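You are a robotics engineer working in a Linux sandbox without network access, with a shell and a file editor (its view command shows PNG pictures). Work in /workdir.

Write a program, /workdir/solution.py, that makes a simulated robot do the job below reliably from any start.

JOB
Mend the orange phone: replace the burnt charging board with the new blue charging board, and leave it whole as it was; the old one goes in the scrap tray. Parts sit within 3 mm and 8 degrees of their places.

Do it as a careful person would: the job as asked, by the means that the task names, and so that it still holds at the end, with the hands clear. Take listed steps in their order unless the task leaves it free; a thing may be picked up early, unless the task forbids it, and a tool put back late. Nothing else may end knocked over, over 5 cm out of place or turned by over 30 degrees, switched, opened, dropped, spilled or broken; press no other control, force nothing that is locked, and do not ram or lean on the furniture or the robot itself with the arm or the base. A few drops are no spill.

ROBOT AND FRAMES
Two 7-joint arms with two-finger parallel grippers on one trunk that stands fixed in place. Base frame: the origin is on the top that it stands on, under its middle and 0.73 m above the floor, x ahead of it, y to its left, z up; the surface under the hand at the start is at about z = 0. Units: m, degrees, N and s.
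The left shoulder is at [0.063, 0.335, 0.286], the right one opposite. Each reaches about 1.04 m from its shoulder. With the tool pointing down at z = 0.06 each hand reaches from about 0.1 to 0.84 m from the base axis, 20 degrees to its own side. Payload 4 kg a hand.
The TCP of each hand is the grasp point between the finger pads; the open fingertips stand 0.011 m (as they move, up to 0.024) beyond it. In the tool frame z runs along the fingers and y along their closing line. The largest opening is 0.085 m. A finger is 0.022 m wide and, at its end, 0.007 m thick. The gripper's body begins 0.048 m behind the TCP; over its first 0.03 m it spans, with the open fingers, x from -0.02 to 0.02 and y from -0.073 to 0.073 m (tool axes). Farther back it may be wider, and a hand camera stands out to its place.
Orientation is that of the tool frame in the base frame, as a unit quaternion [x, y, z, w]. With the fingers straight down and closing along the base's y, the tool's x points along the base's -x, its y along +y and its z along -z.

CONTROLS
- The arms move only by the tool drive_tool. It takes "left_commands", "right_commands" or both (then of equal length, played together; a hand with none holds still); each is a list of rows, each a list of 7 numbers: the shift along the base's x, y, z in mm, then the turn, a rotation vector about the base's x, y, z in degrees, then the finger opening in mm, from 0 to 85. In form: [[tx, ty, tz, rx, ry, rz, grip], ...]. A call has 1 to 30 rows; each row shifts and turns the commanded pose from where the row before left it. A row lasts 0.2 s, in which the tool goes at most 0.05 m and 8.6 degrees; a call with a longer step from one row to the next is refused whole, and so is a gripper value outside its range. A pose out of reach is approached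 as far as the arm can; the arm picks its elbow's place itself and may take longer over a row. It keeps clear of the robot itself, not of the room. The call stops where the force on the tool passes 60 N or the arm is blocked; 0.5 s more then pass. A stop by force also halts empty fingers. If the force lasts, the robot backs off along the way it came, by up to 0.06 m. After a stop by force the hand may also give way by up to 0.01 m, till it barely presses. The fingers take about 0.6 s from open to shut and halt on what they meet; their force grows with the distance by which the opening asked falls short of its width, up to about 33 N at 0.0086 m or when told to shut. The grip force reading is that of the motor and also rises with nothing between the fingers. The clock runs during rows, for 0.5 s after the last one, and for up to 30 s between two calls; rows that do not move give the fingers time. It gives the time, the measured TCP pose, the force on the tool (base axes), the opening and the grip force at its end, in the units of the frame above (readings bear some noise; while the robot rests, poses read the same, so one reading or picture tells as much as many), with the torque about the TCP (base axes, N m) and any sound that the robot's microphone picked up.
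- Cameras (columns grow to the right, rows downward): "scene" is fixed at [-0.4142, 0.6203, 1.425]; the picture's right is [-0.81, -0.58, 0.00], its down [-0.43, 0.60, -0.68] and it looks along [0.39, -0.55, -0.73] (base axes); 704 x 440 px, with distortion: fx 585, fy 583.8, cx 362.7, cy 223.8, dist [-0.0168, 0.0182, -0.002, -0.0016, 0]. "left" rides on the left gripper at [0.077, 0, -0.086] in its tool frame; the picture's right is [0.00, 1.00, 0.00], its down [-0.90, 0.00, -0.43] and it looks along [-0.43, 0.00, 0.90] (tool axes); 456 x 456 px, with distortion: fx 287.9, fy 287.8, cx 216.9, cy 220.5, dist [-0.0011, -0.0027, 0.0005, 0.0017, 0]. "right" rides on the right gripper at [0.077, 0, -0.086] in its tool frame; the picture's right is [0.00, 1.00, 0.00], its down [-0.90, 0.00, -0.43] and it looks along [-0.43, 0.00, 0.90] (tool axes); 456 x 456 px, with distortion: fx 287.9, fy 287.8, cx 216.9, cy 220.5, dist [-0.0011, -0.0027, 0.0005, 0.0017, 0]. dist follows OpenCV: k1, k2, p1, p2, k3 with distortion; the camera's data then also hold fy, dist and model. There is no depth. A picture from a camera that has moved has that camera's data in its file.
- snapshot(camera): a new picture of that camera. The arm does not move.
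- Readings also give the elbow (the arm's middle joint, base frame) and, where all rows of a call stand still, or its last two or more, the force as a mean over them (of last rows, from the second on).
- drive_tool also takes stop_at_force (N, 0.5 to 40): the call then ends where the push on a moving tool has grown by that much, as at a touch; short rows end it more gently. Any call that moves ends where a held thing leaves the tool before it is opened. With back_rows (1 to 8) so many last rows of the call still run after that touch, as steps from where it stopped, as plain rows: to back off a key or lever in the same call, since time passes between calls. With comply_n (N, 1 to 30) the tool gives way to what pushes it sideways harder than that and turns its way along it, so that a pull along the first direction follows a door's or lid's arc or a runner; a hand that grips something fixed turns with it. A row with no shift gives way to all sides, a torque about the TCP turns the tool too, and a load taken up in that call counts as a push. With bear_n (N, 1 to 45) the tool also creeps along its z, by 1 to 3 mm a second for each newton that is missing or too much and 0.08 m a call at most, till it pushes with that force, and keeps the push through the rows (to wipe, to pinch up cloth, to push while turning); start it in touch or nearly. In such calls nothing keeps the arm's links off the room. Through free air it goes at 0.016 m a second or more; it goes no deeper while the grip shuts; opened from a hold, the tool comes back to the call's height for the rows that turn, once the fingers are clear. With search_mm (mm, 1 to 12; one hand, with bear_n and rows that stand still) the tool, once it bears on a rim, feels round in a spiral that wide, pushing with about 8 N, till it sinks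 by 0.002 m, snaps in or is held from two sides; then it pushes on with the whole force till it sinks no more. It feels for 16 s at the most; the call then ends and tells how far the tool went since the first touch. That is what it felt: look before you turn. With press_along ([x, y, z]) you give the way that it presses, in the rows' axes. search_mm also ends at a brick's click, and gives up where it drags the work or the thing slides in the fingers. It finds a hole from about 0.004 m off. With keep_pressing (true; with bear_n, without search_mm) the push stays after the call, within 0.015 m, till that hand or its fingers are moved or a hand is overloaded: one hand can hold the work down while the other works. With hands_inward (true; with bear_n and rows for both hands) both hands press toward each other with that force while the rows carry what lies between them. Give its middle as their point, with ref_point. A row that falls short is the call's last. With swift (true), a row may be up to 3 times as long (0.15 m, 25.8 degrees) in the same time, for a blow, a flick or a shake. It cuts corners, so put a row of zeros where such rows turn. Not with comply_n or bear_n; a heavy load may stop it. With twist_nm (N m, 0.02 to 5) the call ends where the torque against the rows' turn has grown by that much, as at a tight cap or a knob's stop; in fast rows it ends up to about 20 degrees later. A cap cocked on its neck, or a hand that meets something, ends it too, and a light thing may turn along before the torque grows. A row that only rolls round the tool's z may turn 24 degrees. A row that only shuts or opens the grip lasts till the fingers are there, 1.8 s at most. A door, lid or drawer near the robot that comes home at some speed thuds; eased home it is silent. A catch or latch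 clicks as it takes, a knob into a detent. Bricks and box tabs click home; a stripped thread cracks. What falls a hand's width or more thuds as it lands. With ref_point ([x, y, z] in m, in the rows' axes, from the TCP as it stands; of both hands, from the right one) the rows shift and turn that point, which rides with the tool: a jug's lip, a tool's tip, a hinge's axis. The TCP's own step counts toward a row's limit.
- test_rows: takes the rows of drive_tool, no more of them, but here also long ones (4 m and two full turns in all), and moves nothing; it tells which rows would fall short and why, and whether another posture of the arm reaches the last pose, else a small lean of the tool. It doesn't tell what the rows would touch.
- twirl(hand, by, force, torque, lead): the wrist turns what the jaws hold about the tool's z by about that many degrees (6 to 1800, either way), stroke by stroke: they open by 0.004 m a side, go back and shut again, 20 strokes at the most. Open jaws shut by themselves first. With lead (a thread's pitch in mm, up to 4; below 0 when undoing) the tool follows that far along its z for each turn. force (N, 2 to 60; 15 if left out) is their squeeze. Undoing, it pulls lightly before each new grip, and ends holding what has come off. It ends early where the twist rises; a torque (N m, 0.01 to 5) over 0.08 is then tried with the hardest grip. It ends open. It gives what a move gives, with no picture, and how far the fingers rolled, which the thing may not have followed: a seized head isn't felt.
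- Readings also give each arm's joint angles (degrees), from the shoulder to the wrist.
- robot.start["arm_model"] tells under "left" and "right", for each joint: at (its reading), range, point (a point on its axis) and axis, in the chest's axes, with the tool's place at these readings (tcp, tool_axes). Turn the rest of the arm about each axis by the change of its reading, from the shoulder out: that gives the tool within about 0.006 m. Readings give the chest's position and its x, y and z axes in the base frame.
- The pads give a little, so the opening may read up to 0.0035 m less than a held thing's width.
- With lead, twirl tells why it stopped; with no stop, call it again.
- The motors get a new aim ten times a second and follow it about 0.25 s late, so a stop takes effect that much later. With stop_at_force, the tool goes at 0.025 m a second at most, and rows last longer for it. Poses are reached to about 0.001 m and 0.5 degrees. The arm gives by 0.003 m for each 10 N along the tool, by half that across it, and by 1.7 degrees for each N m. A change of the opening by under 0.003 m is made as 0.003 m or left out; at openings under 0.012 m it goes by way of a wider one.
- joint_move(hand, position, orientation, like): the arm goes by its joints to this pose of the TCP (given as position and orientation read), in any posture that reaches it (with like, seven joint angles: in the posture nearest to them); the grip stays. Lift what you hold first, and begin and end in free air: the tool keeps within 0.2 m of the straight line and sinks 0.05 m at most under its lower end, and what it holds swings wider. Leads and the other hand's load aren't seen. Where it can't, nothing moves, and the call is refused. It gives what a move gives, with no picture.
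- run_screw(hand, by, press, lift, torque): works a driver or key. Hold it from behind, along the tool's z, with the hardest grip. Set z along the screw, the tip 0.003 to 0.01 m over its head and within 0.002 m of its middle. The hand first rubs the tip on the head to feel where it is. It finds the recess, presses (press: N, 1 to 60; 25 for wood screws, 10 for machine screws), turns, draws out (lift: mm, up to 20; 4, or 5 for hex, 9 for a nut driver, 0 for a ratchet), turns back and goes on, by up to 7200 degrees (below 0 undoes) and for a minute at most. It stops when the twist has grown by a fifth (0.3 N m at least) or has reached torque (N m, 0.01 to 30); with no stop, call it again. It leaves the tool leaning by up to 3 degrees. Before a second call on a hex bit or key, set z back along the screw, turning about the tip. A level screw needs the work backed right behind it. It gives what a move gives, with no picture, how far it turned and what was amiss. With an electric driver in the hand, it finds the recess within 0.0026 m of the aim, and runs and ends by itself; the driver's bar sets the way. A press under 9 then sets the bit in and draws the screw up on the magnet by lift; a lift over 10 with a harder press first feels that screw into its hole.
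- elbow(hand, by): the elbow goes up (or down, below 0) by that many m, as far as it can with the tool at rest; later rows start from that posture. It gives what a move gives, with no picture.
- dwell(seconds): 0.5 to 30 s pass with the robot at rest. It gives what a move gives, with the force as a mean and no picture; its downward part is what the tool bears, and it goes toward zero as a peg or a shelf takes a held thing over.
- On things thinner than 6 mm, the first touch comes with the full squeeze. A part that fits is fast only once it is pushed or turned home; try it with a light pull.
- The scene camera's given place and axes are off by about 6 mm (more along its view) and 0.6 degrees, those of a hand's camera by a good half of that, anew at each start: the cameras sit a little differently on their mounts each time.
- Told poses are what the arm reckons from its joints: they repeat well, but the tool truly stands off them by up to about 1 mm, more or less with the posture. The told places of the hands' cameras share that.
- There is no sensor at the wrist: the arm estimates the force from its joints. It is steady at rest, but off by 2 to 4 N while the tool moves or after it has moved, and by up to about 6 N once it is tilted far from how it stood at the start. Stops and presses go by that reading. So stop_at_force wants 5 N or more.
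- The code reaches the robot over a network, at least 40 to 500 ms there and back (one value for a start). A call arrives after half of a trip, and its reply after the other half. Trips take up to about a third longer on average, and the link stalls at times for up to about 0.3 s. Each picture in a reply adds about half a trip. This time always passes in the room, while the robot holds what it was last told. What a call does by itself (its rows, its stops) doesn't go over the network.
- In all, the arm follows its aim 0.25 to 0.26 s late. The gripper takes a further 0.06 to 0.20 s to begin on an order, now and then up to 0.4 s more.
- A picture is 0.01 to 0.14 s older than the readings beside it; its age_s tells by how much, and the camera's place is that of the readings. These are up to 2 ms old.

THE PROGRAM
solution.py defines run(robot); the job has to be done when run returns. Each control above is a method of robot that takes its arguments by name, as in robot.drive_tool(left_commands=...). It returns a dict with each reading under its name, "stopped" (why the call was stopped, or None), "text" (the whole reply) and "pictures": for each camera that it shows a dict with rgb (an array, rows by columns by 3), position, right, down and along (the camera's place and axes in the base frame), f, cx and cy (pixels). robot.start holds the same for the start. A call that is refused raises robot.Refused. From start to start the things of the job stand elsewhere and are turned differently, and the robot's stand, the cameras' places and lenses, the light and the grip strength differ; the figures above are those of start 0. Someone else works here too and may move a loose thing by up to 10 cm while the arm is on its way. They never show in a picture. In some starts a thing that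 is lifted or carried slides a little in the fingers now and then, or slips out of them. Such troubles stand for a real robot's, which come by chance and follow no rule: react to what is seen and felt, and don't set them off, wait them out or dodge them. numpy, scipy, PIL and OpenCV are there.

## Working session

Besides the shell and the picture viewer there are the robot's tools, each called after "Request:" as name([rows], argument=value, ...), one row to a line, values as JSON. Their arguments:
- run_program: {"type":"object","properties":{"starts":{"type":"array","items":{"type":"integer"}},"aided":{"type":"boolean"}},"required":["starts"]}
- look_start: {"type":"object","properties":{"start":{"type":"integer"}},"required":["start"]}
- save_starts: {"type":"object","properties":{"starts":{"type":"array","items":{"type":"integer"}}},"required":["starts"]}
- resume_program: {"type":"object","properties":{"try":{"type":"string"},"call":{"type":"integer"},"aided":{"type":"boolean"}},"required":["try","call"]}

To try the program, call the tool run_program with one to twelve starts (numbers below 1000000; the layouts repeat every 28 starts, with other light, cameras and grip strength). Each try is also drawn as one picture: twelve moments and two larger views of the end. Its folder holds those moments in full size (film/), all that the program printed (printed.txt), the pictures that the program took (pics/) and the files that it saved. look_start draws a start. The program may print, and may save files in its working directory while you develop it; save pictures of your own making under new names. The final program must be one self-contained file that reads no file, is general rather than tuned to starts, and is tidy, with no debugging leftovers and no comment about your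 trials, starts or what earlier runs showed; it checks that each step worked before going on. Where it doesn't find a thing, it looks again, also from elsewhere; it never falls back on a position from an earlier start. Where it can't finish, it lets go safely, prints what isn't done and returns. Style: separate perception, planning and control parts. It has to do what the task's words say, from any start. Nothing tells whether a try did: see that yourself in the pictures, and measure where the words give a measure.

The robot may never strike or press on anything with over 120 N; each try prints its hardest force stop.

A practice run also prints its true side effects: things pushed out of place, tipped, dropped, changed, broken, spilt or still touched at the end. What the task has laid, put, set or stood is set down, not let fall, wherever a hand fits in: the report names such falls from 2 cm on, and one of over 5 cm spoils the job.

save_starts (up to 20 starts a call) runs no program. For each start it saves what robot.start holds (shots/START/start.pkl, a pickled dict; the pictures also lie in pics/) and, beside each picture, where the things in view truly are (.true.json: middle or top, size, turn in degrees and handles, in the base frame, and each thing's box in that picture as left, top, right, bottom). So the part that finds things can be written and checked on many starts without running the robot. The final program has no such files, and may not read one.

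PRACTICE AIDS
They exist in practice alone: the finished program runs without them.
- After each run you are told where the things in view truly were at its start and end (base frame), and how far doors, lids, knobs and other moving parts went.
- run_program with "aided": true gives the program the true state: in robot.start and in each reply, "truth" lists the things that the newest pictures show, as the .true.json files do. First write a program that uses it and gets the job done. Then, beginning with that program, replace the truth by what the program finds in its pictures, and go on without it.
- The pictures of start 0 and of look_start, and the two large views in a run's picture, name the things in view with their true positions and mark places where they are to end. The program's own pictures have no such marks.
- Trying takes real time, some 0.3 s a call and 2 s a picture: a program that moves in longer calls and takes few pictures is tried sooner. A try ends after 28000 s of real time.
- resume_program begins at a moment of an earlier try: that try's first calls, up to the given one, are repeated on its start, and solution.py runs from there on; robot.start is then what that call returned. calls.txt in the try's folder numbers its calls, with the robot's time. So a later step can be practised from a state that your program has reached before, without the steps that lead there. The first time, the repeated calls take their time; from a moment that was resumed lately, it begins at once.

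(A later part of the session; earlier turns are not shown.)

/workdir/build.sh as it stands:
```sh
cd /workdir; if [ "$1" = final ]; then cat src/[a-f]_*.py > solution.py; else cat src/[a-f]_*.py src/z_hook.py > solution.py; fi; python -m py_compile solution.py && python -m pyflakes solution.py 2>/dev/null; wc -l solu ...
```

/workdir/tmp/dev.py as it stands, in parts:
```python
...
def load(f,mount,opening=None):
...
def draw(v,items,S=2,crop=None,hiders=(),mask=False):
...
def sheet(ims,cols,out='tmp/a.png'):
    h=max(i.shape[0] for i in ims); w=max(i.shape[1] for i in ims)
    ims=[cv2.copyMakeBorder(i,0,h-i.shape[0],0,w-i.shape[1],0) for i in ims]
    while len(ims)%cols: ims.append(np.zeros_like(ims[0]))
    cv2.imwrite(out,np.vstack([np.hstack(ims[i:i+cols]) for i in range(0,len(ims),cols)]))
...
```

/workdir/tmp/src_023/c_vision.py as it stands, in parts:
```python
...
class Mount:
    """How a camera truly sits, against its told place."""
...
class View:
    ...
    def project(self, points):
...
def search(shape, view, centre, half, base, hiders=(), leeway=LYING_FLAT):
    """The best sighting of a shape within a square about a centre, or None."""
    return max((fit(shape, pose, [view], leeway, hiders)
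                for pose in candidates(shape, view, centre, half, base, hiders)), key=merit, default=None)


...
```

Request:
run_program(starts=[56,57,58,59], aided=true)

```text
start 56: the program ran to its end; ended at 511 s after 292 calls; force stops 0; side effects: none; picture: runs/025_start56/film.png
truly, at the start (base frame, m): new blue charging board middle [0.196, -0.141, 0.018], turned -105.0 degrees; orange back cover middle [0.195, -0.275, 0.034], turned -90.0 degrees; scrap top [0.091, -0.177, 0.004], turned -93.0 degrees; leaflet middle [0.499, -0.122, 0.133], turned -83.0 degrees; leaflet middle [0.464, -0.73, 0.133], turned -90.0 degrees; steel barrel middle [0.24, 0.085, 0.037], turned -90.0 degrees; brass nozzle middle [0.42, 0.13, 0.019], turned -90.0 degrees; green round cell middle [0.242, -0.496, 0.037], turned -90.0 degrees; green round cell middle [0.242, -0.54, 0.037], turned -90.0 degrees; knurled ring nut middle [0.33, 0.145, 0.014], turned -90.0 degrees; green round cell middle [0.242, -0.584, 0.037], turned -90.0 degrees; white rest block middle [0.196, -0.141, 0.007], turned -105.0 degrees; mica sleeve middle [0.24, 0.155, 0.025], turned -90.0 degrees; green round cell middle [0.198, -0.496, 0.037], turned -90.0 degrees; wooden cell block middle [0.22, -0.54, 0.008], turned -90.0 degrees; perforated heat guard middle [0.42, 0.215, 0.016], turned -90.0 degrees
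truly, at the end (base frame, m): orange back cover middle [0.195, -0.275, 0.034], turned -90.0 degrees; burnt charging board middle [0.091, -0.178, 0.008], turned -90.0 degrees; scrap top [0.091, -0.177, 0.004], turned -93.0 degrees; white rest block middle [0.196, -0.14, 0.007], turned -104.0 degrees; scrap tray middle [0.091, -0.177, 0.009], turned -93.0 degrees; green round cell middle [0.198, -0.496, 0.037], turned -90.0 degrees; green round cell middle [0.242, -0.496, 0.037], turned -90.0 degrees; yellow cell spacer middle [0.065, -0.48, 0.011], turned -90.0 degrees; green round cell middle [0.198, -0.54, 0.037], turned -90.0 degrees; green round cell middle [0.242, -0.54, 0.037], turned -90.0 degrees; wooden cell block middle [0.22, -0.54, 0.008], turned -90.0 degrees; green round cell middle [0.198, -0.584, 0.037], turned -90.0 degrees; green round cell middle [0.242, -0.584, 0.037], turned -90.0 degrees; leaflet middle [0.499, -0.122, 0.133], turned -83.0 degrees; leaflet middle [0.464, -0.73, 0.133], turned -90.0 degrees; black bottom cap middle [0.065, -0.595, 0.009], turned -90.0 degrees
Trying again: the back cover slipped out of the fingers.
Trying again: the battery slipped out of the fingers.
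Trying again: the burnt charging board slipped out of the fingers.
Trying again: the battery slipped out of the fingers.
Trying again: the back cover slipped out of the fingers.
The phone is mended.

start 57: the program ran to its end; ended at 904 s after 485 calls; force stops 0; side effects: none; picture: runs/025_start57/film.png
truly, at the start (base frame, m): new blue charging board middle [0.186, -0.177, 0.018], turned -81.0 degrees; orange back cover middle [0.195, -0.275, 0.034], turned -90.0 degrees; scrap top [0.265, -0.065, 0.004], turned -90.0 degrees; leaflet middle [0.442, -0.155, 0.133], turned -86.0 degrees; green round cell middle [0.242, -0.496, 0.037], turned -90.0 degrees; green round cell middle [0.242, -0.54, 0.037], turned -90.0 degrees; green round cell middle [0.242, -0.584, 0.037], turned -90.0 degrees; scrap tray middle [0.265, -0.065, 0.009], turned -90.0 degrees; green round cell middle [0.198, -0.496, 0.037], turned -90.0 degrees; leaflet middle [0.464, -0.73, 0.133], turned -90.0 degrees; brass nozzle middle [0.42, 0.13, 0.019], turned -90.0 degrees; green round cell middle [0.198, -0.54, 0.037], turned -90.0 degrees; wooden cell block middle [0.22, -0.54, 0.008], turned -90.0 degrees; green round cell middle [0.198, -0.584, 0.037], turned -90.0 degrees; steel barrel middle [0.24, 0.085, 0.037], turned -90.0 degrees; knurled ring nut middle [0.33, 0.145, 0.014], turned -90.0 degrees
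truly, at the end (base frame, m): new blue charging board middle [0.154, -0.215, 0.01], turned -97.0 degrees; thick battery pack middle [0.279, -0.168, 0.005], turned -90.0 degrees; speaker module middle [0.128, -0.182, 0.006], turned -88.0 degrees; orange back cover middle [0.14, -0.078, 0.008], turned -90.0 degrees; white rest block middle [0.187, -0.176, 0.007], turned -84.0 degrees; scrap tray middle [0.265, -0.065, 0.009], turned -90.0 degrees; leaflet middle [0.442, -0.155, 0.133], turned -86.0 degrees; green round cell middle [0.198, -0.496, 0.037], turned -90.0 degrees; yellow cell spacer middle [0.065, -0.48, 0.011], turned -90.0 degrees; green round cell middle [0.242, -0.496, 0.037], turned -90.0 degrees; green round cell middle [0.198, -0.54, 0.037], turned -90.0 degrees; green round cell middle [0.242, -0.54, 0.037], turned -90.0 degrees; green round cell middle [0.242, -0.584, 0.037], turned -90.0 degrees; green round cell middle [0.198, -0.584, 0.037], turned -90.0 degrees; leaflet middle [0.464, -0.73, 0.133], turned -90.0 degrees; wooden cell block middle [0.22, -0.54, 0.008], turned -90.0 degrees
Trying again: the back cover slipped out of the fingers.
Trying again: the battery slipped out of the fingers.
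Trying again: the burnt charging board slipped out of the fingers.
Trying again: the new charging board slipped out of the fingers.
Trying again: the hand did not get where it was sent.
Trying again: the hand did not get where it was sent.
Trying again: the fingers cannot get round the new charging board.
Trying again: the fingers cannot get round the new charging board.
Trying again: the fingers cannot get round the new charging board.
Trying again: the fingers cannot get round the new charging board.
Trying again: the fingers cannot get round the new charging board.
Trying again: the fingers cannot get round the new charging board.
Trying again: the fingers cannot get round the new charging board.
Trying again: the fingers cannot get round the new charging board.
Stopped: the fingers cannot get round the new charging board. Not done: put in the new charging board; put in the speaker module; put in the battery; put in the back cover.

start 58: the program ran to its end; ended at 1462 s after 280 calls; force stops 0; side effects: none; picture: runs/025_start58/film.png
truly, at the start (base frame, m): new blue charging board middle [0.182, -0.155, 0.018], turned -76.0 degrees; orange back cover middle [0.195, -0.275, 0.034], turned -90.0 degrees; scrap top [0.265, -0.065, 0.004], turned -90.0 degrees; leaflet middle [0.464, -0.73, 0.133], turned -90.0 degrees; leaflet middle [0.468, -0.149, 0.133], turned -81.0 degrees; brass nozzle middle [0.42, 0.13, 0.019], turned -90.0 degrees; green round cell middle [0.198, -0.54, 0.037], turned -90.0 degrees; green round cell middle [0.198, -0.584, 0.037], turned -90.0 degrees; wooden cell block middle [0.22, -0.54, 0.008], turned -90.0 degrees; knurled ring nut middle [0.33, 0.145, 0.014], turned -90.0 degrees; steel barrel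 middle [0.24, 0.085, 0.037], turned -90.0 degrees; perforated heat guard middle [0.42, 0.215, 0.016], turned -90.0 degrees; scrap tray middle [0.265, -0.065, 0.009], turned -90.0 degrees; mica sleeve middle [0.24, 0.155, 0.025], turned -90.0 degrees; orange insulating ring middle [0.33, 0.225, 0.004], turned -90.0 degrees
truly, at the end (base frame, m): new blue charging board middle [0.181, -0.154, 0.018], turned -75.0 degrees; thick battery pack middle [0.116, -0.176, 0.005], turned -90.0 degrees; speaker module middle [0.289, -0.163, 0.006], turned -44.0 degrees; orange back cover middle [0.142, -0.084, 0.008], turned -90.0 degrees; burnt charging board middle [0.158, -0.228, 0.017], turned -90.0 degrees; scrap top [0.265, -0.065, 0.004], turned -90.0 degrees; white rest block middle [0.181, -0.154, 0.007], turned -75.0 degrees; scrap tray middle [0.265, -0.065, 0.009], turned -90.0 degrees; steel barrel middle [0.24, 0.085, 0.037], turned -90.0 degrees; leaflet middle [0.468, -0.149, 0.133], turned -81.0 degrees; green round cell middle [0.242, -0.584, 0.037], turned -90.0 degrees; green round cell middle [0.198, -0.584, 0.037], turned -90.0 degrees; leaflet middle [0.464, -0.73, 0.133], turned -90.0 degrees; green round cell middle [0.242, -0.54, 0.037], turned -90.0 degrees; green round cell middle [0.198, -0.54, 0.037], turned -90.0 degrees; green round cell middle [0.198, -0.496, 0.037], turned -90.0 degrees
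Trying again: the back cover slipped out of the fingers.
Trying again: the battery slipped out of the fingers.
Trying again: the speaker module slipped out of the fingers.
Trying again: the burnt charging board slipped out of the fingers.
Trying again: the burnt charging board is nowhere to be seen.
Trying again: the burnt charging board is nowhere to be seen.
Trying again: the burnt charging board is nowhere to be seen.
Trying again: the burnt charging board is nowhere to be seen.
Trying again: the burnt charging board is nowhere to be seen.
Trying again: the burnt charging board is nowhere to be seen.
Trying again: the burnt charging board is nowhere to be seen.
Trying again: the burnt charging board is nowhere to be seen.
Trying again: the burnt charging board is nowhere to be seen.
Trying again: the burnt charging board is nowhere to be seen.
Stopped: the burnt charging board is nowhere to be seen. Not done: put the burnt charging board in the tray; put in the new charging board; put in the speaker module; put in the battery; put in the back cover.

start 59: the program ran to its end; ended at 1355 s after 289 calls; force stops 0; side effects: none; picture: runs/025_start59/film.png
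truly, at the start (base frame, m): new blue charging board middle [0.28, -0.169, 0.018], turned -72.0 degrees; orange back cover middle [0.195, -0.275, 0.034], turned -90.0 degrees; scrap top [0.105, -0.167, 0.004], turned -36.0 degrees; leaflet middle [0.457, -0.162, 0.133], turned -85.0 degrees; white rest block middle [0.28, -0.169, 0.007], turned -72.0 degrees; steel barrel middle [0.24, 0.085, 0.037], turned -90.0 degrees; green round cell middle [0.242, -0.54, 0.037], turned -90.0 degrees; brass nozzle middle [0.42, 0.13, 0.019], turned -90.0 degrees; green round cell middle [0.242, -0.496, 0.037], turned -90.0 degrees; leaflet middle [0.464, -0.73, 0.133], turned -90.0 degrees; green round cell middle [0.242, -0.584, 0.037], turned -90.0 degrees; knurled ring nut middle [0.33, 0.145, 0.014], turned -90.0 degrees; green round cell middle [0.198, -0.54, 0.037], turned -90.0 degrees; green round cell middle [0.198, -0.496, 0.037], turned -90.0 degrees; green round cell middle [0.198, -0.584, 0.037], turned -90.0 degrees; mica sleeve middle [0.24, 0.155, 0.025], turned -90.0 degrees
truly, at the end (base frame, m): new blue charging board middle [0.28, -0.169, 0.018], turned -72.0 degrees; thick battery pack middle [0.141, -0.077, 0.005], turned -90.0 degrees; speaker module middle [0.204, -0.189, 0.006], turned 141.0 degrees; orange back cover middle [0.273, -0.053, 0.008], turned -90.0 degrees; burnt charging board middle [0.147, -0.275, 0.03], turned -90.0 degrees; white rest block middle [0.28, -0.169, 0.007], turned -72.0 degrees; scrap tray middle [0.105, -0.167, 0.009], turned -36.0 degrees; leaflet middle [0.457, -0.162, 0.133], turned -85.0 degrees; steel barrel middle [0.24, 0.085, 0.037], turned -90.0 degrees; knurled ring nut middle [0.33, 0.145, 0.014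], turned -90.0 degrees; green round cell middle [0.198, -0.496, 0.037], turned -90.0 degrees; green round cell middle [0.242, -0.496, 0.037], turned -90.0 degrees; green round cell middle [0.242, -0.584, 0.037], turned -90.0 degrees; green round cell middle [0.198, -0.584, 0.037], turned -90.0 degrees; leaflet middle [0.464, -0.73, 0.133], turned -90.0 degrees; green round cell middle [0.242, -0.54, 0.037], turned -90.0 degrees
Trying again: the back cover slipped out of the fingers.
Trying again: the battery slipped out of the fingers.
Trying again: the speaker module slipped out of the fingers.
Trying again: the speaker module is nowhere to be seen.
Trying again: the speaker module is nowhere to be seen.
Trying again: the speaker module is nowhere to be seen.
Trying again: the speaker module is nowhere to be seen.
Trying again: the speaker module is nowhere to be seen.
Trying again: the speaker module is nowhere to be seen.
Trying again: the speaker module is nowhere to be seen.
Trying again: the speaker module is nowhere to be seen.
Trying again: the speaker module is nowhere to be seen.
Trying again: the speaker module is nowhere to be seen.
Stopped: the speaker module is nowhere to be seen. Not done: take out the speaker module; put the burnt charging board in the tray; put in the new charging board; put in the speaker module; put in the battery; put in the back cover.
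```

```bash
cd /workdir && cat > tmp/drops.py <<'E'
exec(open('tmp/data.py').read())
import re
KK={'back':'cover','battery':'battery','speaker':'speaker','new':'new blue','burnt':'burnt'}
ims=[]
for d in sorted(sum((glob.glob(a) for a in sys.argv[1:] if a[0]!='-'),[])):
    L=open(d+'/log.txt').read().split('\n')
    for i,l in enumerate(L):
        m=re.search(r'slipped out',l)
        if not m or 'FAIL' not in l: continue
        key=KK[l.split(' the ')[1].split()[0]]
        rest=L[i+1:]; j=next((k for k,x in enumerate(rest) if x.startswith('STEP') or 'slipped out' in x),len(rest)); rest=rest[:j]
        n=int(next(x for x in rest if 'VIEW' in x and 'inspect' in x).split()[1]); v=load(f'{d}/v{n:03d}.pkl',Mount()); v.mount.error=v.d['mount']
        t=next((t for t in v.truth if key in t['name']),None)
        fails=sum('FAIL' in x and 'pick' not in x for x in rest); picks=''.join('+' if 'True' in x else '-' for x in rest if '>> pick' in x)
        print(d[5:],n,key,t and (t['centre'],t['yaw'],t['tilt'],t['foot_top_z']),'fails',fails,picks)
        if t and (fails or '-' in picks or '-a' in sys.argv):
            u=v.project(np.array(t['centre'])*1000); ims.append(draw(v,[],S=2,crop=(*u,90)))
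if ims: sheet(ims,4)
E
python tmp/drops.py 'runs/025_*'
```

```text
025_start56 12 cover ([0.26, -0.196, 0.013], -125.0, 10, [0.0, 0.026]) fails 0 +
025_start56 22 battery ([0.253, -0.181, 0.005], -89.0, 0, [0.0, 0.01]) fails 0 +
025_start56 35 burnt ([0.087, -0.176, 0.008], -88.0, 0, [0.004, 0.013]) fails 0 +
025_start56 53 battery ([0.235, -0.203, 0.01], -66.0, 10, [0.0, 0.021]) fails 0 +
025_start56 60 cover ([0.185, -0.139, 0.018], -112.0, 9, [0.0, 0.036]) fails 0 +
025_start57 12 cover ([0.177, -0.219, 0.023], -90.0, 23, [0.005, 0.041]) fails 0 -+
025_start57 26 battery ([0.24, -0.201, 0.005], -89.0, 0, [0.0, 0.01]) fails 0 -+
025_start57 41 burnt ([0.257, -0.08, 0.008], -90.0, 0, [0.004, 0.013]) fails 0 +
025_start57 49 new blue ([0.153, -0.21, 0.01], -100.0, 14, [0.0, 0.019]) fails 11 ----------------------
025_start58 12 cover ([0.279, -0.174, 0.008], -89.0, 0, [0.0, 0.016]) fails 0 +
025_start58 22 battery ([0.223, -0.204, 0.011], -161.0, 10, [0.0, 0.022]) fails 0 +
025_start58 32 speaker ([0.228, -0.193, 0.006], 15.0, 0, [0.0, 0.012]) fails 0 +
025_start58 39 burnt ([0.158, -0.228, 0.017], -90.0, 38, [0.0, 0.034]) fails 11 
025_start59 12 cover ([0.191, -0.171, 0.019], -73.0, 10, [0.0, 0.039]) fails 0 +
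025_start59 24 battery ([0.211, -0.19, 0.005], -80.0, 0, [0.0, 0.01]) fails 0 +
025_start59 34 speaker ([0.204, -0.189, 0.006], 141.0, 180, [0.0, 0.012]) fails 11 
```

View /workdir/tmp/a.png

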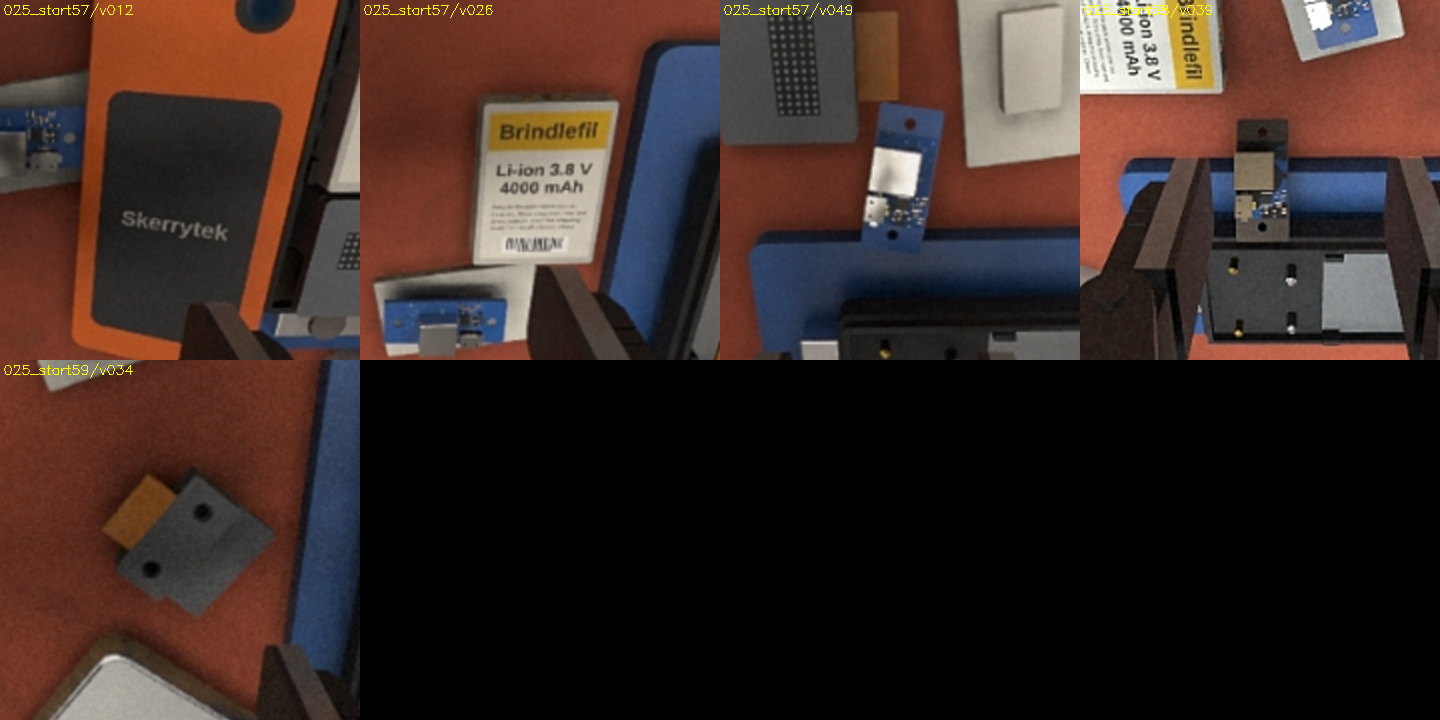

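```bash
cd /workdir && sed -i 's/^DROP_CHANCE = .*/DROP_CHANCE = 0.0/' src/z_hook.py && sh build.sh
```

```text
1319 solution.py
```

Request:
run_program(starts=[29,43,45,51,60,61,62,63,64,65,66,67], aided=true)

```text
start 29: the program ran to its end; ended at 387 s after 216 calls; force stops 0; side effects: none; picture: runs/026_start29/film.png
truly, at the start (base frame, m): new blue charging board middle [0.186, -0.177, 0.018], turned -81.0 degrees; orange back cover middle [0.195, -0.275, 0.034], turned -90.0 degrees; scrap top [0.265, -0.065, 0.004], turned -90.0 degrees; leaflet middle [0.442, -0.155, 0.133], turned -86.0 degrees; leaflet middle [0.464, -0.73, 0.133], turned -90.0 degrees; green round cell middle [0.242, -0.54, 0.037], turned -90.0 degrees; green round cell middle [0.242, -0.584, 0.037], turned -90.0 degrees; scrap tray middle [0.265, -0.065, 0.009], turned -90.0 degrees; green round cell middle [0.242, -0.496, 0.037], turned -90.0 degrees; brass nozzle middle [0.42, 0.13, 0.019], turned -90.0 degrees; green round cell middle [0.198, -0.54, 0.037], turned -90.0 degrees; green round cell middle [0.198, -0.584, 0.037], turned -90.0 degrees; green round cell middle [0.198, -0.496, 0.037], turned -90.0 degrees; steel barrel middle [0.24, 0.085, 0.037], turned -90.0 degrees; knurled ring nut middle [0.33, 0.145, 0.014], turned -90.0 degrees; wooden cell block middle [0.22, -0.54, 0.008], turned -90.0 degrees
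truly, at the end (base frame, m): orange back cover middle [0.195, -0.275, 0.034], turned -90.0 degrees; burnt charging board middle [0.266, -0.067, 0.008], turned -90.0 degrees; scrap top [0.265, -0.065, 0.004], turned -90.0 degrees; white rest block middle [0.186, -0.177, 0.007], turned -81.0 degrees; green round cell middle [0.198, -0.496, 0.037], turned -90.0 degrees; green round cell middle [0.242, -0.496, 0.037], turned -90.0 degrees; scrap tray middle [0.265, -0.065, 0.009], turned -90.0 degrees; leaflet middle [0.442, -0.155, 0.133], turned -86.0 degrees; yellow cell spacer middle [0.065, -0.48, 0.011], turned -90.0 degrees; green round cell middle [0.198, -0.54, 0.037], turned -90.0 degrees; green round cell middle [0.242, -0.54, 0.037], turned -90.0 degrees; wooden cell block middle [0.22, -0.54, 0.008], turned -90.0 degrees; green round cell middle [0.198, -0.584, 0.037], turned -90.0 degrees; green round cell middle [0.242, -0.584, 0.037], turned -90.0 degrees; leaflet middle [0.464, -0.73, 0.133], turned -90.0 degrees; black bottom cap middle [0.065, -0.595, 0.009], turned -90.0 degrees
The phone is mended.

start 43: the program ran to its end; ended at 450 s after 229 calls; force stops 0; side effects: none; picture: runs/026_start43/film.png
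truly, at the start (base frame, m): new blue charging board middle [0.242, -0.174, 0.018], turned -95.0 degrees; orange back cover middle [0.195, -0.275, 0.034], turned -90.0 degrees; scrap top [0.113, -0.168, 0.004], turned 4.0 degrees; leaflet middle [0.428, -0.127, 0.133], turned -84.0 degrees; green round cell middle [0.242, -0.496, 0.037], turned -90.0 degrees; green round cell middle [0.242, -0.54, 0.037], turned -90.0 degrees; green round cell middle [0.242, -0.584, 0.037], turned -90.0 degrees; green round cell middle [0.198, -0.496, 0.037], turned -90.0 degrees; leaflet middle [0.464, -0.73, 0.133], turned -90.0 degrees; green round cell middle [0.198, -0.54, 0.037], turned -90.0 degrees; green round cell middle [0.198, -0.584, 0.037], turned -90.0 degrees; wooden cell block middle [0.22, -0.54, 0.008], turned -90.0 degrees; perforated heat guard middle [0.42, 0.215, 0.016], turned -90.0 degrees; knurled ring nut middle [0.33, 0.145, 0.014], turned -90.0 degrees; steel barrel middle [0.24, 0.085, 0.037], turned -90.0 degrees; leaflet middle [0.584, 0.34, 0.133], turned -90.0 degrees
truly, at the end (base frame, m): orange back cover middle [0.195, -0.275, 0.034], turned -90.0 degrees; burnt charging board middle [0.113, -0.169, 0.008], turned -90.0 degrees; scrap top [0.113, -0.168, 0.004], turned 4.0 degrees; white rest block middle [0.242, -0.174, 0.007], turned -95.0 degrees; scrap tray middle [0.113, -0.168, 0.009], turned 4.0 degrees; green round cell middle [0.198, -0.496, 0.037], turned -90.0 degrees; green round cell middle [0.242, -0.496, 0.037], turned -90.0 degrees; leaflet middle [0.428, -0.127, 0.133], turned -84.0 degrees; yellow cell spacer middle [0.065, -0.48, 0.011], turned -90.0 degrees; green round cell middle [0.198, -0.54, 0.037], turned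 -90.0 degrees; green round cell middle [0.242, -0.54, 0.037], turned -90.0 degrees; wooden cell block middle [0.22, -0.54, 0.008], turned -90.0 degrees; green round cell middle [0.198, -0.584, 0.037], turned -90.0 degrees; green round cell middle [0.242, -0.584, 0.037], turned -90.0 degrees; leaflet middle [0.464, -0.73, 0.133], turned -90.0 degrees; black bottom cap middle [0.065, -0.595, 0.009], turned -90.0 degrees
Trying again: the battery slipped out of the fingers.
The phone is mended.

start 45: the program ran to its end; ended at 380 s after 215 calls; force stops 0; side effects: none; picture: runs/026_start45/film.png
truly, at the start (base frame, m): new blue charging board middle [0.194, -0.165, 0.018], turned -83.0 degrees; orange back cover middle [0.195, -0.275, 0.034], turned -90.0 degrees; scrap top [0.265, -0.065, 0.004], turned -90.0 degrees; leaflet middle [0.464, -0.73, 0.133], turned -90.0 degrees; leaflet middle [0.492, -0.179, 0.133], turned -89.0 degrees; green round cell middle [0.242, -0.584, 0.037], turned -90.0 degrees; green round cell middle [0.242, -0.54, 0.037], turned -90.0 degrees; green round cell middle [0.242, -0.496, 0.037], turned -90.0 degrees; brass nozzle middle [0.42, 0.13, 0.019], turned -90.0 degrees; green round cell middle [0.198, -0.584, 0.037], turned -90.0 degrees; wooden cell block middle [0.22, -0.54, 0.008], turned -90.0 degrees; green round cell middle [0.198, -0.496, 0.037], turned -90.0 degrees; knurled ring nut middle [0.33, 0.145, 0.014], turned -90.0 degrees; perforated heat guard middle [0.42, 0.215, 0.016], turned -90.0 degrees; scrap tray middle [0.265, -0.065, 0.009], turned -90.0 degrees; steel barrel middle [0.24, 0.085, 0.037], turned -90.0 degrees
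truly, at the end (base frame, m): orange back cover middle [0.195, -0.275, 0.034], turned -90.0 degrees; white rest block middle [0.194, -0.165, 0.007], turned -83.0 degrees; green round cell middle [0.198, -0.496, 0.037], turned -90.0 degrees; green round cell middle [0.242, -0.496, 0.037], turned -90.0 degrees; scrap tray middle [0.265, -0.065, 0.009], turned -90.0 degrees; yellow cell spacer middle [0.065, -0.48, 0.011], turned -90.0 degrees; green round cell middle [0.198, -0.54, 0.037], turned -90.0 degrees; green round cell middle [0.242, -0.54, 0.037], turned -90.0 degrees; wooden cell block middle [0.22, -0.54, 0.008], turned -90.0 degrees; leaflet middle [0.492, -0.179, 0.133], turned -89.0 degrees; green round cell middle [0.198, -0.584, 0.037], turned -90.0 degrees; green round cell middle [0.242, -0.584, 0.037], turned -90.0 degrees; leaflet middle [0.464, -0.73, 0.133], turned -90.0 degrees; black bottom cap middle [0.065, -0.595, 0.009], turned -90.0 degrees
The phone is mended.

start 51: the program ran to its end; ended at 805 s after 253 calls; force stops 0; side effects: none; picture: runs/026_start51/film.png
truly, at the start (base frame, m): new blue charging board middle [0.184, -0.148, 0.018], turned -81.0 degrees; orange back cover middle [0.195, -0.275, 0.034], turned -90.0 degrees; scrap top [0.265, -0.065, 0.004], turned -90.0 degrees; leaflet middle [0.504, -0.137, 0.133], turned -87.0 degrees; green round cell middle [0.242, -0.496, 0.037], turned -90.0 degrees; green round cell middle [0.242, -0.54, 0.037], turned -90.0 degrees; green round cell middle [0.198, -0.496, 0.037], turned -90.0 degrees; scrap tray middle [0.265, -0.065, 0.009], turned -90.0 degrees; brass nozzle middle [0.42, 0.13, 0.019], turned -90.0 degrees; green round cell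 middle [0.198, -0.54, 0.037], turned -90.0 degrees; green round cell middle [0.242, -0.584, 0.037], turned -90.0 degrees; wooden cell block middle [0.22, -0.54, 0.008], turned -90.0 degrees; steel barrel middle [0.24, 0.085, 0.037], turned -90.0 degrees; green round cell middle [0.198, -0.584, 0.037], turned -90.0 degrees; knurled ring nut middle [0.33, 0.145, 0.014], turned -90.0 degrees; white rest block middle [0.184, -0.148, 0.007], turned -81.0 degrees
truly, at the end (base frame, m): new blue charging board middle [0.147, -0.275, 0.03], turned -90.0 degrees; thick battery pack middle [0.123, -0.175, 0.005], turned -90.0 degrees; speaker module middle [0.088, -0.129, 0.006], turned -89.0 degrees; burnt charging board middle [0.265, -0.065, 0.008], turned -90.0 degrees; white rest block middle [0.184, -0.148, 0.007], turned -81.0 degrees; scrap tray middle [0.265, -0.065, 0.009], turned -90.0 degrees; steel barrel middle [0.24, 0.085, 0.037], turned -90.0 degrees; green round cell middle [0.242, -0.584, 0.037], turned -90.0 degrees; green round cell middle [0.242, -0.54, 0.037], turned -90.0 degrees; green round cell middle [0.198, -0.584, 0.037], turned -90.0 degrees; leaflet middle [0.504, -0.137, 0.133], turned -87.0 degrees; green round cell middle [0.198, -0.54, 0.037], turned -90.0 degrees; leaflet middle [0.464, -0.73, 0.133], turned -90.0 degrees; green round cell middle [0.242, -0.496, 0.037], turned -90.0 degrees; green round cell middle [0.198, -0.496, 0.037], turned -90.0 degrees; yellow cell spacer middle [0.065, -0.48, 0.011], turned -90.0 degrees
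Trying again: the speaker module slipped out of the fingers.
Trying again: the speaker module is nowhere to be seen.
Trying again: the speaker module is nowhere to be seen.
Trying again: the speaker module is nowhere to be seen.
Trying again: the speaker module is nowhere to be seen.
Trying again: the speaker module is nowhere to be seen.
Trying again: the hand did not get where it was sent.
Trying again: the speaker module is nowhere to be seen.
Trying again: the hand did not get where it was sent.
Trying again: the hand did not get where it was sent.
Trying again: the hand did not get where it was sent.
Stopped: the hand did not get where it was sent. Not done: put in the speaker module; put in the battery; put in the back cover.

start 60: the program ran to its end; ended at 402 s after 215 calls; force stops 0; side effects: none; picture: runs/026_start60/film.png
truly, at the start (base frame, m): new blue charging board middle [0.209, -0.174, 0.018], turned -115.0 degrees; orange back cover middle [0.195, -0.275, 0.034], turned -90.0 degrees; scrap top [0.265, -0.065, 0.004], turned -90.0 degrees; leaflet middle [0.478, -0.131, 0.133], turned -107.0 degrees; leaflet middle [0.464, -0.73, 0.133], turned -90.0 degrees; green round cell middle [0.242, -0.584, 0.037], turned -90.0 degrees; green round cell middle [0.242, -0.54, 0.037], turned -90.0 degrees; green round cell middle [0.242, -0.496, 0.037], turned -90.0 degrees; green round cell middle [0.198, -0.584, 0.037], turned -90.0 degrees; green round cell middle [0.198, -0.54, 0.037], turned -90.0 degrees; wooden cell block middle [0.22, -0.54, 0.008], turned -90.0 degrees; green round cell middle [0.198, -0.496, 0.037], turned -90.0 degrees; brass nozzle middle [0.42, 0.13, 0.019], turned -90.0 degrees; scrap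 tray middle [0.265, -0.065, 0.009], turned -90.0 degrees; steel barrel middle [0.24, 0.085, 0.037], turned -90.0 degrees
truly, at the end (base frame, m): orange back cover middle [0.195, -0.275, 0.034], turned -90.0 degrees; white rest block middle [0.209, -0.174, 0.007], turned -115.0 degrees; green round cell middle [0.198, -0.496, 0.037], turned -90.0 degrees; green round cell middle [0.242, -0.496, 0.037], turned -90.0 degrees; scrap tray middle [0.265, -0.065, 0.009], turned -90.0 degrees; yellow cell spacer middle [0.065, -0.48, 0.011], turned -90.0 degrees; green round cell middle [0.198, -0.54, 0.037], turned -90.0 degrees; green round cell middle [0.242, -0.54, 0.037], turned -90.0 degrees; wooden cell block middle [0.22, -0.54, 0.008], turned -90.0 degrees; leaflet middle [0.478, -0.131, 0.133], turned -107.0 degrees; green round cell middle [0.198, -0.584, 0.037], turned -90.0 degrees; green round cell middle [0.242, -0.584, 0.037], turned -90.0 degrees; leaflet middle [0.464, -0.73, 0.133], turned -90.0 degrees; black bottom cap middle [0.065, -0.595, 0.009], turned -90.0 degrees; steel barrel middle [0.24, 0.085, 0.037], turned -90.0 degrees
The phone is mended.

start 61: the program ran to its end; ended at 406 s after 215 calls; force stops 0; side effects: none; picture: runs/026_start61/film.png
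truly, at the start (base frame, m): new blue charging board middle [0.268, -0.135, 0.018], turned -120.0 degrees; orange back cover middle [0.195, -0.275, 0.034], turned -90.0 degrees; scrap top [0.134, -0.166, 0.004], turned 104.0 degrees; leaflet middle [0.492, -0.142, 0.133], turned -90.0 degrees; brass nozzle middle [0.42, 0.13, 0.019], turned -90.0 degrees; green round cell middle [0.242, -0.496, 0.037], turned -90.0 degrees; green round cell middle [0.242, -0.54, 0.037], turned -90.0 degrees; green round cell middle [0.242, -0.584, 0.037], turned -90.0 degrees; leaflet middle [0.464, -0.73, 0.133], turned -90.0 degrees; green round cell middle [0.198, -0.496, 0.037], turned -90.0 degrees; green round cell middle [0.198, -0.54, 0.037], turned -90.0 degrees; perforated heat guard middle [0.42, 0.215, 0.016], turned -90.0 degrees; wooden cell block middle [0.22, -0.54, 0.008], turned -90.0 degrees; green round cell middle [0.198, -0.584, 0.037], turned -90.0 degrees; leaflet middle [0.584, 0.34, 0.133], turned -90.0 degrees; steel barrel middle [0.24, 0.085, 0.037], turned -90.0 degrees
truly, at the end (base frame, m): orange back cover middle [0.195, -0.275, 0.034], turned -90.0 degrees; burnt charging board middle [0.135, -0.167, 0.008], turned -90.0 degrees; scrap top [0.134, -0.166, 0.004], turned 104.0 degrees; scrap tray middle [0.134, -0.166, 0.009], turned 104.0 degrees; white rest block middle [0.268, -0.135, 0.007], turned -120.0 degrees; green round cell middle [0.198, -0.496, 0.037], turned -90.0 degrees; green round cell middle [0.242, -0.496, 0.037], turned -90.0 degrees; yellow cell spacer middle [0.065, -0.48, 0.011], turned -90.0 degrees; green round cell middle [0.198, -0.54, 0.037], turned -90.0 degrees; green round cell middle [0.242, -0.54, 0.037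], turned -90.0 degrees; wooden cell block middle [0.22, -0.54, 0.008], turned -90.0 degrees; leaflet middle [0.492, -0.142, 0.133], turned -90.0 degrees; green round cell middle [0.198, -0.584, 0.037], turned -90.0 degrees; green round cell middle [0.242, -0.584, 0.037], turned -90.0 degrees; leaflet middle [0.464, -0.73, 0.133], turned -90.0 degrees; black bottom cap middle [0.065, -0.595, 0.009], turned -90.0 degrees
The phone is mended.

start 62: the program ran to its end; ended at 410 s after 215 calls; force stops 0; side effects: none; picture: runs/026_start62/film.png
truly, at the start (base frame, m): new blue charging board middle [0.196, -0.171, 0.018], turned -89.0 degrees; orange back cover middle [0.195, -0.275, 0.034], turned -90.0 degrees; scrap top [0.265, -0.065, 0.004], turned -90.0 degrees; leaflet middle [0.492, -0.131, 0.133], turned -98.0 degrees; steel barrel middle [0.24, 0.085, 0.037], turned -90.0 degrees; scrap tray middle [0.265, -0.065, 0.009], turned -90.0 degrees; brass nozzle middle [0.42, 0.13, 0.019], turned -90.0 degrees; knurled ring nut middle [0.33, 0.145, 0.014], turned -90.0 degrees; mica sleeve middle [0.24, 0.155, 0.025], turned -90.0 degrees; green round cell middle [0.242, -0.496, 0.037], turned -90.0 degrees; green round cell middle [0.242, -0.54, 0.037], turned -90.0 degrees; leaflet middle [0.464, -0.73, 0.133], turned -90.0 degrees; perforated heat guard middle [0.42, 0.215, 0.016], turned -90.0 degrees; green round cell middle [0.242, -0.584, 0.037], turned -90.0 degrees; orange insulating ring middle [0.33, 0.225, 0.004], turned -90.0 degrees; green round cell middle [0.198, -0.496, 0.037], turned -90.0 degrees
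truly, at the end (base frame, m): orange back cover middle [0.195, -0.275, 0.034], turned -90.0 degrees; white rest block middle [0.196, -0.171, 0.007], turned -89.0 degrees; green round cell middle [0.198, -0.496, 0.037], turned -90.0 degrees; green round cell middle [0.242, -0.496, 0.037], turned -90.0 degrees; yellow cell spacer middle [0.065, -0.48, 0.011], turned -90.0 degrees; green round cell middle [0.198, -0.54, 0.037], turned -90.0 degrees; green round cell middle [0.242, -0.54, 0.037], turned -90.0 degrees; wooden cell block middle [0.22, -0.54, 0.008], turned -90.0 degrees; leaflet middle [0.492, -0.131, 0.133], turned -98.0 degrees; green round cell middle [0.198, -0.584, 0.037], turned -90.0 degrees; green round cell middle [0.242, -0.584, 0.037], turned -90.0 degrees; leaflet middle [0.464, -0.73, 0.133], turned -90.0 degrees; black bottom cap middle [0.065, -0.595, 0.009], turned -90.0 degrees
The phone is mended.

start 63: the program ran to its end; ended at 414 s after 228 calls; force stops 0; side effects: none; picture: runs/026_start63/film.png
truly, at the start (base frame, m): new blue charging board middle [0.197, -0.181, 0.018], turned -84.0 degrees; orange back cover middle [0.195, -0.275, 0.034], turned -90.0 degrees; scrap top [0.184, -0.085, 0.004], turned -8.0 degrees; leaflet middle [0.433, -0.173, 0.133], turned -93.0 degrees; leaflet middle [0.464, -0.73, 0.133], turned -90.0 degrees; green round cell middle [0.242, -0.496, 0.037], turned -90.0 degrees; green round cell middle [0.242, -0.54, 0.037], turned -90.0 degrees; green round cell middle [0.242, -0.584, 0.037], turned -90.0 degrees; green round cell middle [0.198, -0.496, 0.037], turned -90.0 degrees; green round cell middle [0.198, -0.54, 0.037], turned -90.0 degrees; wooden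 cell block middle [0.22, -0.54, 0.008], turned -90.0 degrees; brass nozzle middle [0.42, 0.13, 0.019], turned -90.0 degrees; knurled ring nut middle [0.33, 0.145, 0.014], turned -90.0 degrees; perforated heat guard middle [0.42, 0.215, 0.016], turned -90.0 degrees; steel barrel middle [0.24, 0.085, 0.037], turned -90.0 degrees
truly, at the end (base frame, m): orange back cover middle [0.195, -0.275, 0.034], turned -90.0 degrees; burnt charging board middle [0.183, -0.086, 0.008], turned -90.0 degrees; scrap top [0.184, -0.085, 0.004], turned -8.0 degrees; white rest block middle [0.197, -0.181, 0.007], turned -84.0 degrees; scrap tray middle [0.184, -0.085, 0.009], turned -8.0 degrees; green round cell middle [0.198, -0.496, 0.037], turned -90.0 degrees; green round cell middle [0.242, -0.496, 0.037], turned -90.0 degrees; leaflet middle [0.433, -0.173, 0.133], turned -93.0 degrees; yellow cell spacer middle [0.065, -0.48, 0.011], turned -90.0 degrees; green round cell middle [0.198, -0.54, 0.037], turned -90.0 degrees; green round cell middle [0.242, -0.54, 0.037], turned -90.0 degrees; wooden cell block middle [0.22, -0.54, 0.008], turned -90.0 degrees; green round cell middle [0.198, -0.584, 0.037], turned -90.0 degrees; green round cell middle [0.242, -0.584, 0.037], turned -90.0 degrees; leaflet middle [0.464, -0.73, 0.133], turned -90.0 degrees; black bottom cap middle [0.065, -0.595, 0.009], turned -90.0 degrees
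Trying again: the battery slipped out of the fingers.
The phone is mended.

start 64: the program ran to its end; ended at 415 s after 228 calls; force stops 0; side effects: none; picture: runs/026_start64/film.png
truly, at the start (base frame, m): new blue charging board middle [0.24, -0.167, 0.018], turned -77.0 degrees; orange back cover middle [0.195, -0.275, 0.034], turned -90.0 degrees; scrap top [0.265, -0.065, 0.004], turned -90.0 degrees; leaflet middle [0.524, -0.142, 0.133], turned -85.0 degrees; leaflet middle [0.464, -0.73, 0.133], turned -90.0 degrees; green round cell middle [0.242, -0.584, 0.037], turned -90.0 degrees; green round cell middle [0.242, -0.54, 0.037], turned -90.0 degrees; scrap tray middle [0.265, -0.065, 0.009], turned -90.0 degrees; green round cell middle [0.242, -0.496, 0.037], turned -90.0 degrees; green round cell middle [0.198, -0.584, 0.037], turned -90.0 degrees; green round cell middle [0.198, -0.54, 0.037], turned -90.0 degrees; brass nozzle middle [0.42, 0.13, 0.019], turned -90.0 degrees; wooden cell block middle [0.22, -0.54, 0.008], turned -90.0 degrees; white rest block middle [0.24, -0.167, 0.007], turned -77.0 degrees; green round cell middle [0.198, -0.496, 0.037], turned -90.0 degrees; steel barrel middle [0.24, 0.085, 0.037], turned -90.0 degrees
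truly, at the end (base frame, m): orange back cover middle [0.195, -0.275, 0.034], turned -90.0 degrees; burnt charging board middle [0.265, -0.065, 0.008], turned -90.0 degrees; scrap top [0.265, -0.065, 0.004], turned -90.0 degrees; white rest block middle [0.24, -0.167, 0.007], turned -77.0 degrees; green round cell middle [0.198, -0.496, 0.037], turned -90.0 degrees; green round cell middle [0.242, -0.496, 0.037], turned -90.0 degrees; scrap tray middle [0.265, -0.065, 0.009], turned -90.0 degrees; yellow cell spacer middle [0.065, -0.48, 0.011], turned -90.0 degrees; green round cell middle [0.198, -0.54, 0.037], turned -90.0 degrees; green round cell middle [0.242, -0.54, 0.037], turned -90.0 degrees; wooden cell block middle [0.22, -0.54, 0.008], turned -90.0 degrees; green round cell middle [0.198, -0.584, 0.037], turned -90.0 degrees; green round cell middle [0.242, -0.584, 0.037], turned -90.0 degrees; leaflet middle [0.524, -0.142, 0.133], turned -85.0 degrees; leaflet middle [0.464, -0.73, 0.133], turned -90.0 degrees; black bottom cap middle [0.065, -0.595, 0.009], turned -90.0 degrees
Trying again: the battery slipped out of the fingers.
The phone is mended.

start 65: the program ran to its end; ended at 377 s after 214 calls; force stops 0; side effects: none; picture: runs/026_start65/film.png
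truly, at the start (base frame, m): new blue charging board middle [0.238, -0.174, 0.018], turned -98.0 degrees; orange back cover middle [0.195, -0.275, 0.034], turned -90.0 degrees; scrap top [0.265, -0.065, 0.004], turned -90.0 degrees; green round cell middle [0.242, -0.496, 0.037], turned -90.0 degrees; leaflet middle [0.471, -0.15, 0.133], turned -84.0 degrees; green round cell middle [0.242, -0.54, 0.037], turned -90.0 degrees; green round cell middle [0.242, -0.584, 0.037], turned -90.0 degrees; green round cell middle [0.198, -0.496, 0.037], turned -90.0 degrees; leaflet middle [0.464, -0.73, 0.133], turned -90.0 degrees; green round cell middle [0.198, -0.54, 0.037], turned -90.0 degrees; wooden cell block middle [0.22, -0.54, 0.008], turned -90.0 degrees; green round cell middle [0.198, -0.584, 0.037], turned -90.0 degrees; brass nozzle middle [0.42, 0.13, 0.019], turned -90.0 degrees; knurled ring nut middle [0.33, 0.145, 0.014], turned -90.0 degrees; steel barrel middle [0.24, 0.085, 0.037], turned -90.0 degrees; scrap tray middle [0.265, -0.065, 0.009], turned -90.0 degrees
truly, at the end (base frame, m): orange back cover middle [0.195, -0.275, 0.034], turned -90.0 degrees; white rest block middle [0.238, -0.174, 0.007], turned -98.0 degrees; green round cell middle [0.198, -0.496, 0.037], turned -90.0 degrees; green round cell middle [0.242, -0.496, 0.037], turned -90.0 degrees; yellow cell spacer middle [0.065, -0.48, 0.011], turned -90.0 degrees; green round cell middle [0.198, -0.54, 0.037], turned -90.0 degrees; green round cell middle [0.242, -0.54, 0.037], turned -90.0 degrees; leaflet middle [0.471, -0.15, 0.133], turned -84.0 degrees; wooden cell block middle [0.22, -0.54, 0.008], turned -90.0 degrees; green round cell middle [0.198, -0.584, 0.037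], turned -90.0 degrees; green round cell middle [0.242, -0.584, 0.037], turned -90.0 degrees; leaflet middle [0.464, -0.73, 0.133], turned -90.0 degrees; black bottom cap middle [0.065, -0.595, 0.009], turned -90.0 degrees
The phone is mended.

start 66: the program ran to its end; ended at 383 s after 215 calls; force stops 0; side effects: none; picture: runs/026_start66/film.png
truly, at the start (base frame, m): new blue charging board middle [0.263, -0.179, 0.018], turned -93.0 degrees; orange back cover middle [0.195, -0.275, 0.034], turned -90.0 degrees; scrap top [0.265, -0.065, 0.004], turned -90.0 degrees; leaflet middle [0.483, -0.136, 0.133], turned -100.0 degrees; scrap tray middle [0.265, -0.065, 0.009], turned -90.0 degrees; steel barrel middle [0.24, 0.085, 0.037], turned -90.0 degrees; white rest block middle [0.263, -0.179, 0.007], turned -93.0 degrees; brass nozzle middle [0.42, 0.13, 0.019], turned -90.0 degrees; knurled ring nut middle [0.33, 0.145, 0.014], turned -90.0 degrees; leaflet middle [0.464, -0.73, 0.133], turned -90.0 degrees; mica sleeve middle [0.24, 0.155, 0.025], turned -90.0 degrees; perforated heat guard middle [0.42, 0.215, 0.016], turned -90.0 degrees; orange insulating ring middle [0.33, 0.225, 0.004], turned -90.0 degrees; green round cell middle [0.242, -0.54, 0.037], turned -90.0 degrees; green round cell middle [0.242, -0.496, 0.037], turned -90.0 degrees; ceramic heating core middle [0.24, 0.225, 0.032], turned -90.0 degrees
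truly, at the end (base frame, m): orange back cover middle [0.195, -0.275, 0.034], turned -90.0 degrees; white rest block middle [0.263, -0.179, 0.007], turned -93.0 degrees; green round cell middle [0.198, -0.496, 0.037], turned -90.0 degrees; green round cell middle [0.242, -0.496, 0.037], turned -90.0 degrees; scrap tray middle [0.265, -0.065, 0.009], turned -90.0 degrees; yellow cell spacer middle [0.065, -0.48, 0.011], turned -90.0 degrees; green round cell middle [0.198, -0.54, 0.037], turned -90.0 degrees; green round cell middle [0.242, -0.54, 0.037], turned -90.0 degrees; wooden cell block middle [0.22, -0.54, 0.008], turned -90.0 degrees; leaflet middle [0.483, -0.136, 0.133], turned -100.0 degrees; green round cell middle [0.198, -0.584, 0.037], turned -90.0 degrees; green round cell middle [0.242, -0.584, 0.037], turned -90.0 degrees; leaflet middle [0.464, -0.73, 0.133], turned -90.0 degrees; black bottom cap middle [0.065, -0.595, 0.009], turned -90.0 degrees; steel barrel middle [0.24, 0.085, 0.037], turned -90.0 degrees
The phone is mended.

start 67: the program ran to its end; ended at 431 s after 215 calls; force stops 0; side effects: none; picture: runs/026_start67/film.png
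truly, at the start (base frame, m): new blue charging board middle [0.19, -0.172, 0.018], turned -92.0 degrees; orange back cover middle [0.195, -0.275, 0.034], turned -90.0 degrees; scrap top [0.265, -0.065, 0.004], turned -90.0 degrees; leaflet middle [0.464, -0.73, 0.133], turned -90.0 degrees; green round cell middle [0.242, -0.54, 0.037], turned -90.0 degrees; green round cell middle [0.242, -0.584, 0.037], turned -90.0 degrees; green round cell middle [0.242, -0.496, 0.037], turned -90.0 degrees; green round cell middle [0.198, -0.54, 0.037], turned -90.0 degrees; green round cell middle [0.198, -0.584, 0.037], turned -90.0 degrees; green round cell middle [0.198, -0.496, 0.037], turned -90.0 degrees; leaflet middle [0.516, -0.161, 0.133], turned -86.0 degrees; wooden cell block middle [0.22, -0.54, 0.008], turned -90.0 degrees; brass nozzle middle [0.42, 0.13, 0.019], turned -90.0 degrees; knurled ring nut middle [0.33, 0.145, 0.014], turned -90.0 degrees; steel barrel middle [0.24, 0.085, 0.037], turned -90.0 degrees; perforated heat guard middle [0.42, 0.215, 0.016], turned -90.0 degrees
truly, at the end (base frame, m): orange back cover middle [0.195, -0.275, 0.034], turned -90.0 degrees; burnt charging board middle [0.265, -0.064, 0.008], turned -89.0 degrees; scrap top [0.265, -0.065, 0.004], turned -90.0 degrees; white rest block middle [0.19, -0.172, 0.007], turned -92.0 degrees; green round cell middle [0.198, -0.496, 0.037], turned -90.0 degrees; green round cell middle [0.242, -0.496, 0.037], turned -90.0 degrees; scrap tray middle [0.265, -0.065, 0.009], turned -90.0 degrees; yellow cell spacer middle [0.065, -0.48, 0.011], turned -90.0 degrees; green round cell middle [0.198, -0.54, 0.037], turned -90.0 degrees; green round cell middle [0.242, -0.54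, 0.037], turned -90.0 degrees; wooden cell block middle [0.22, -0.54, 0.008], turned -90.0 degrees; green round cell middle [0.198, -0.584, 0.037], turned -90.0 degrees; green round cell middle [0.242, -0.584, 0.037], turned -90.0 degrees; leaflet middle [0.516, -0.161, 0.133], turned -86.0 degrees; leaflet middle [0.464, -0.73, 0.133], turned -90.0 degrees; black bottom cap middle [0.065, -0.595, 0.009], turned -90.0 degrees
The phone is mended.
```

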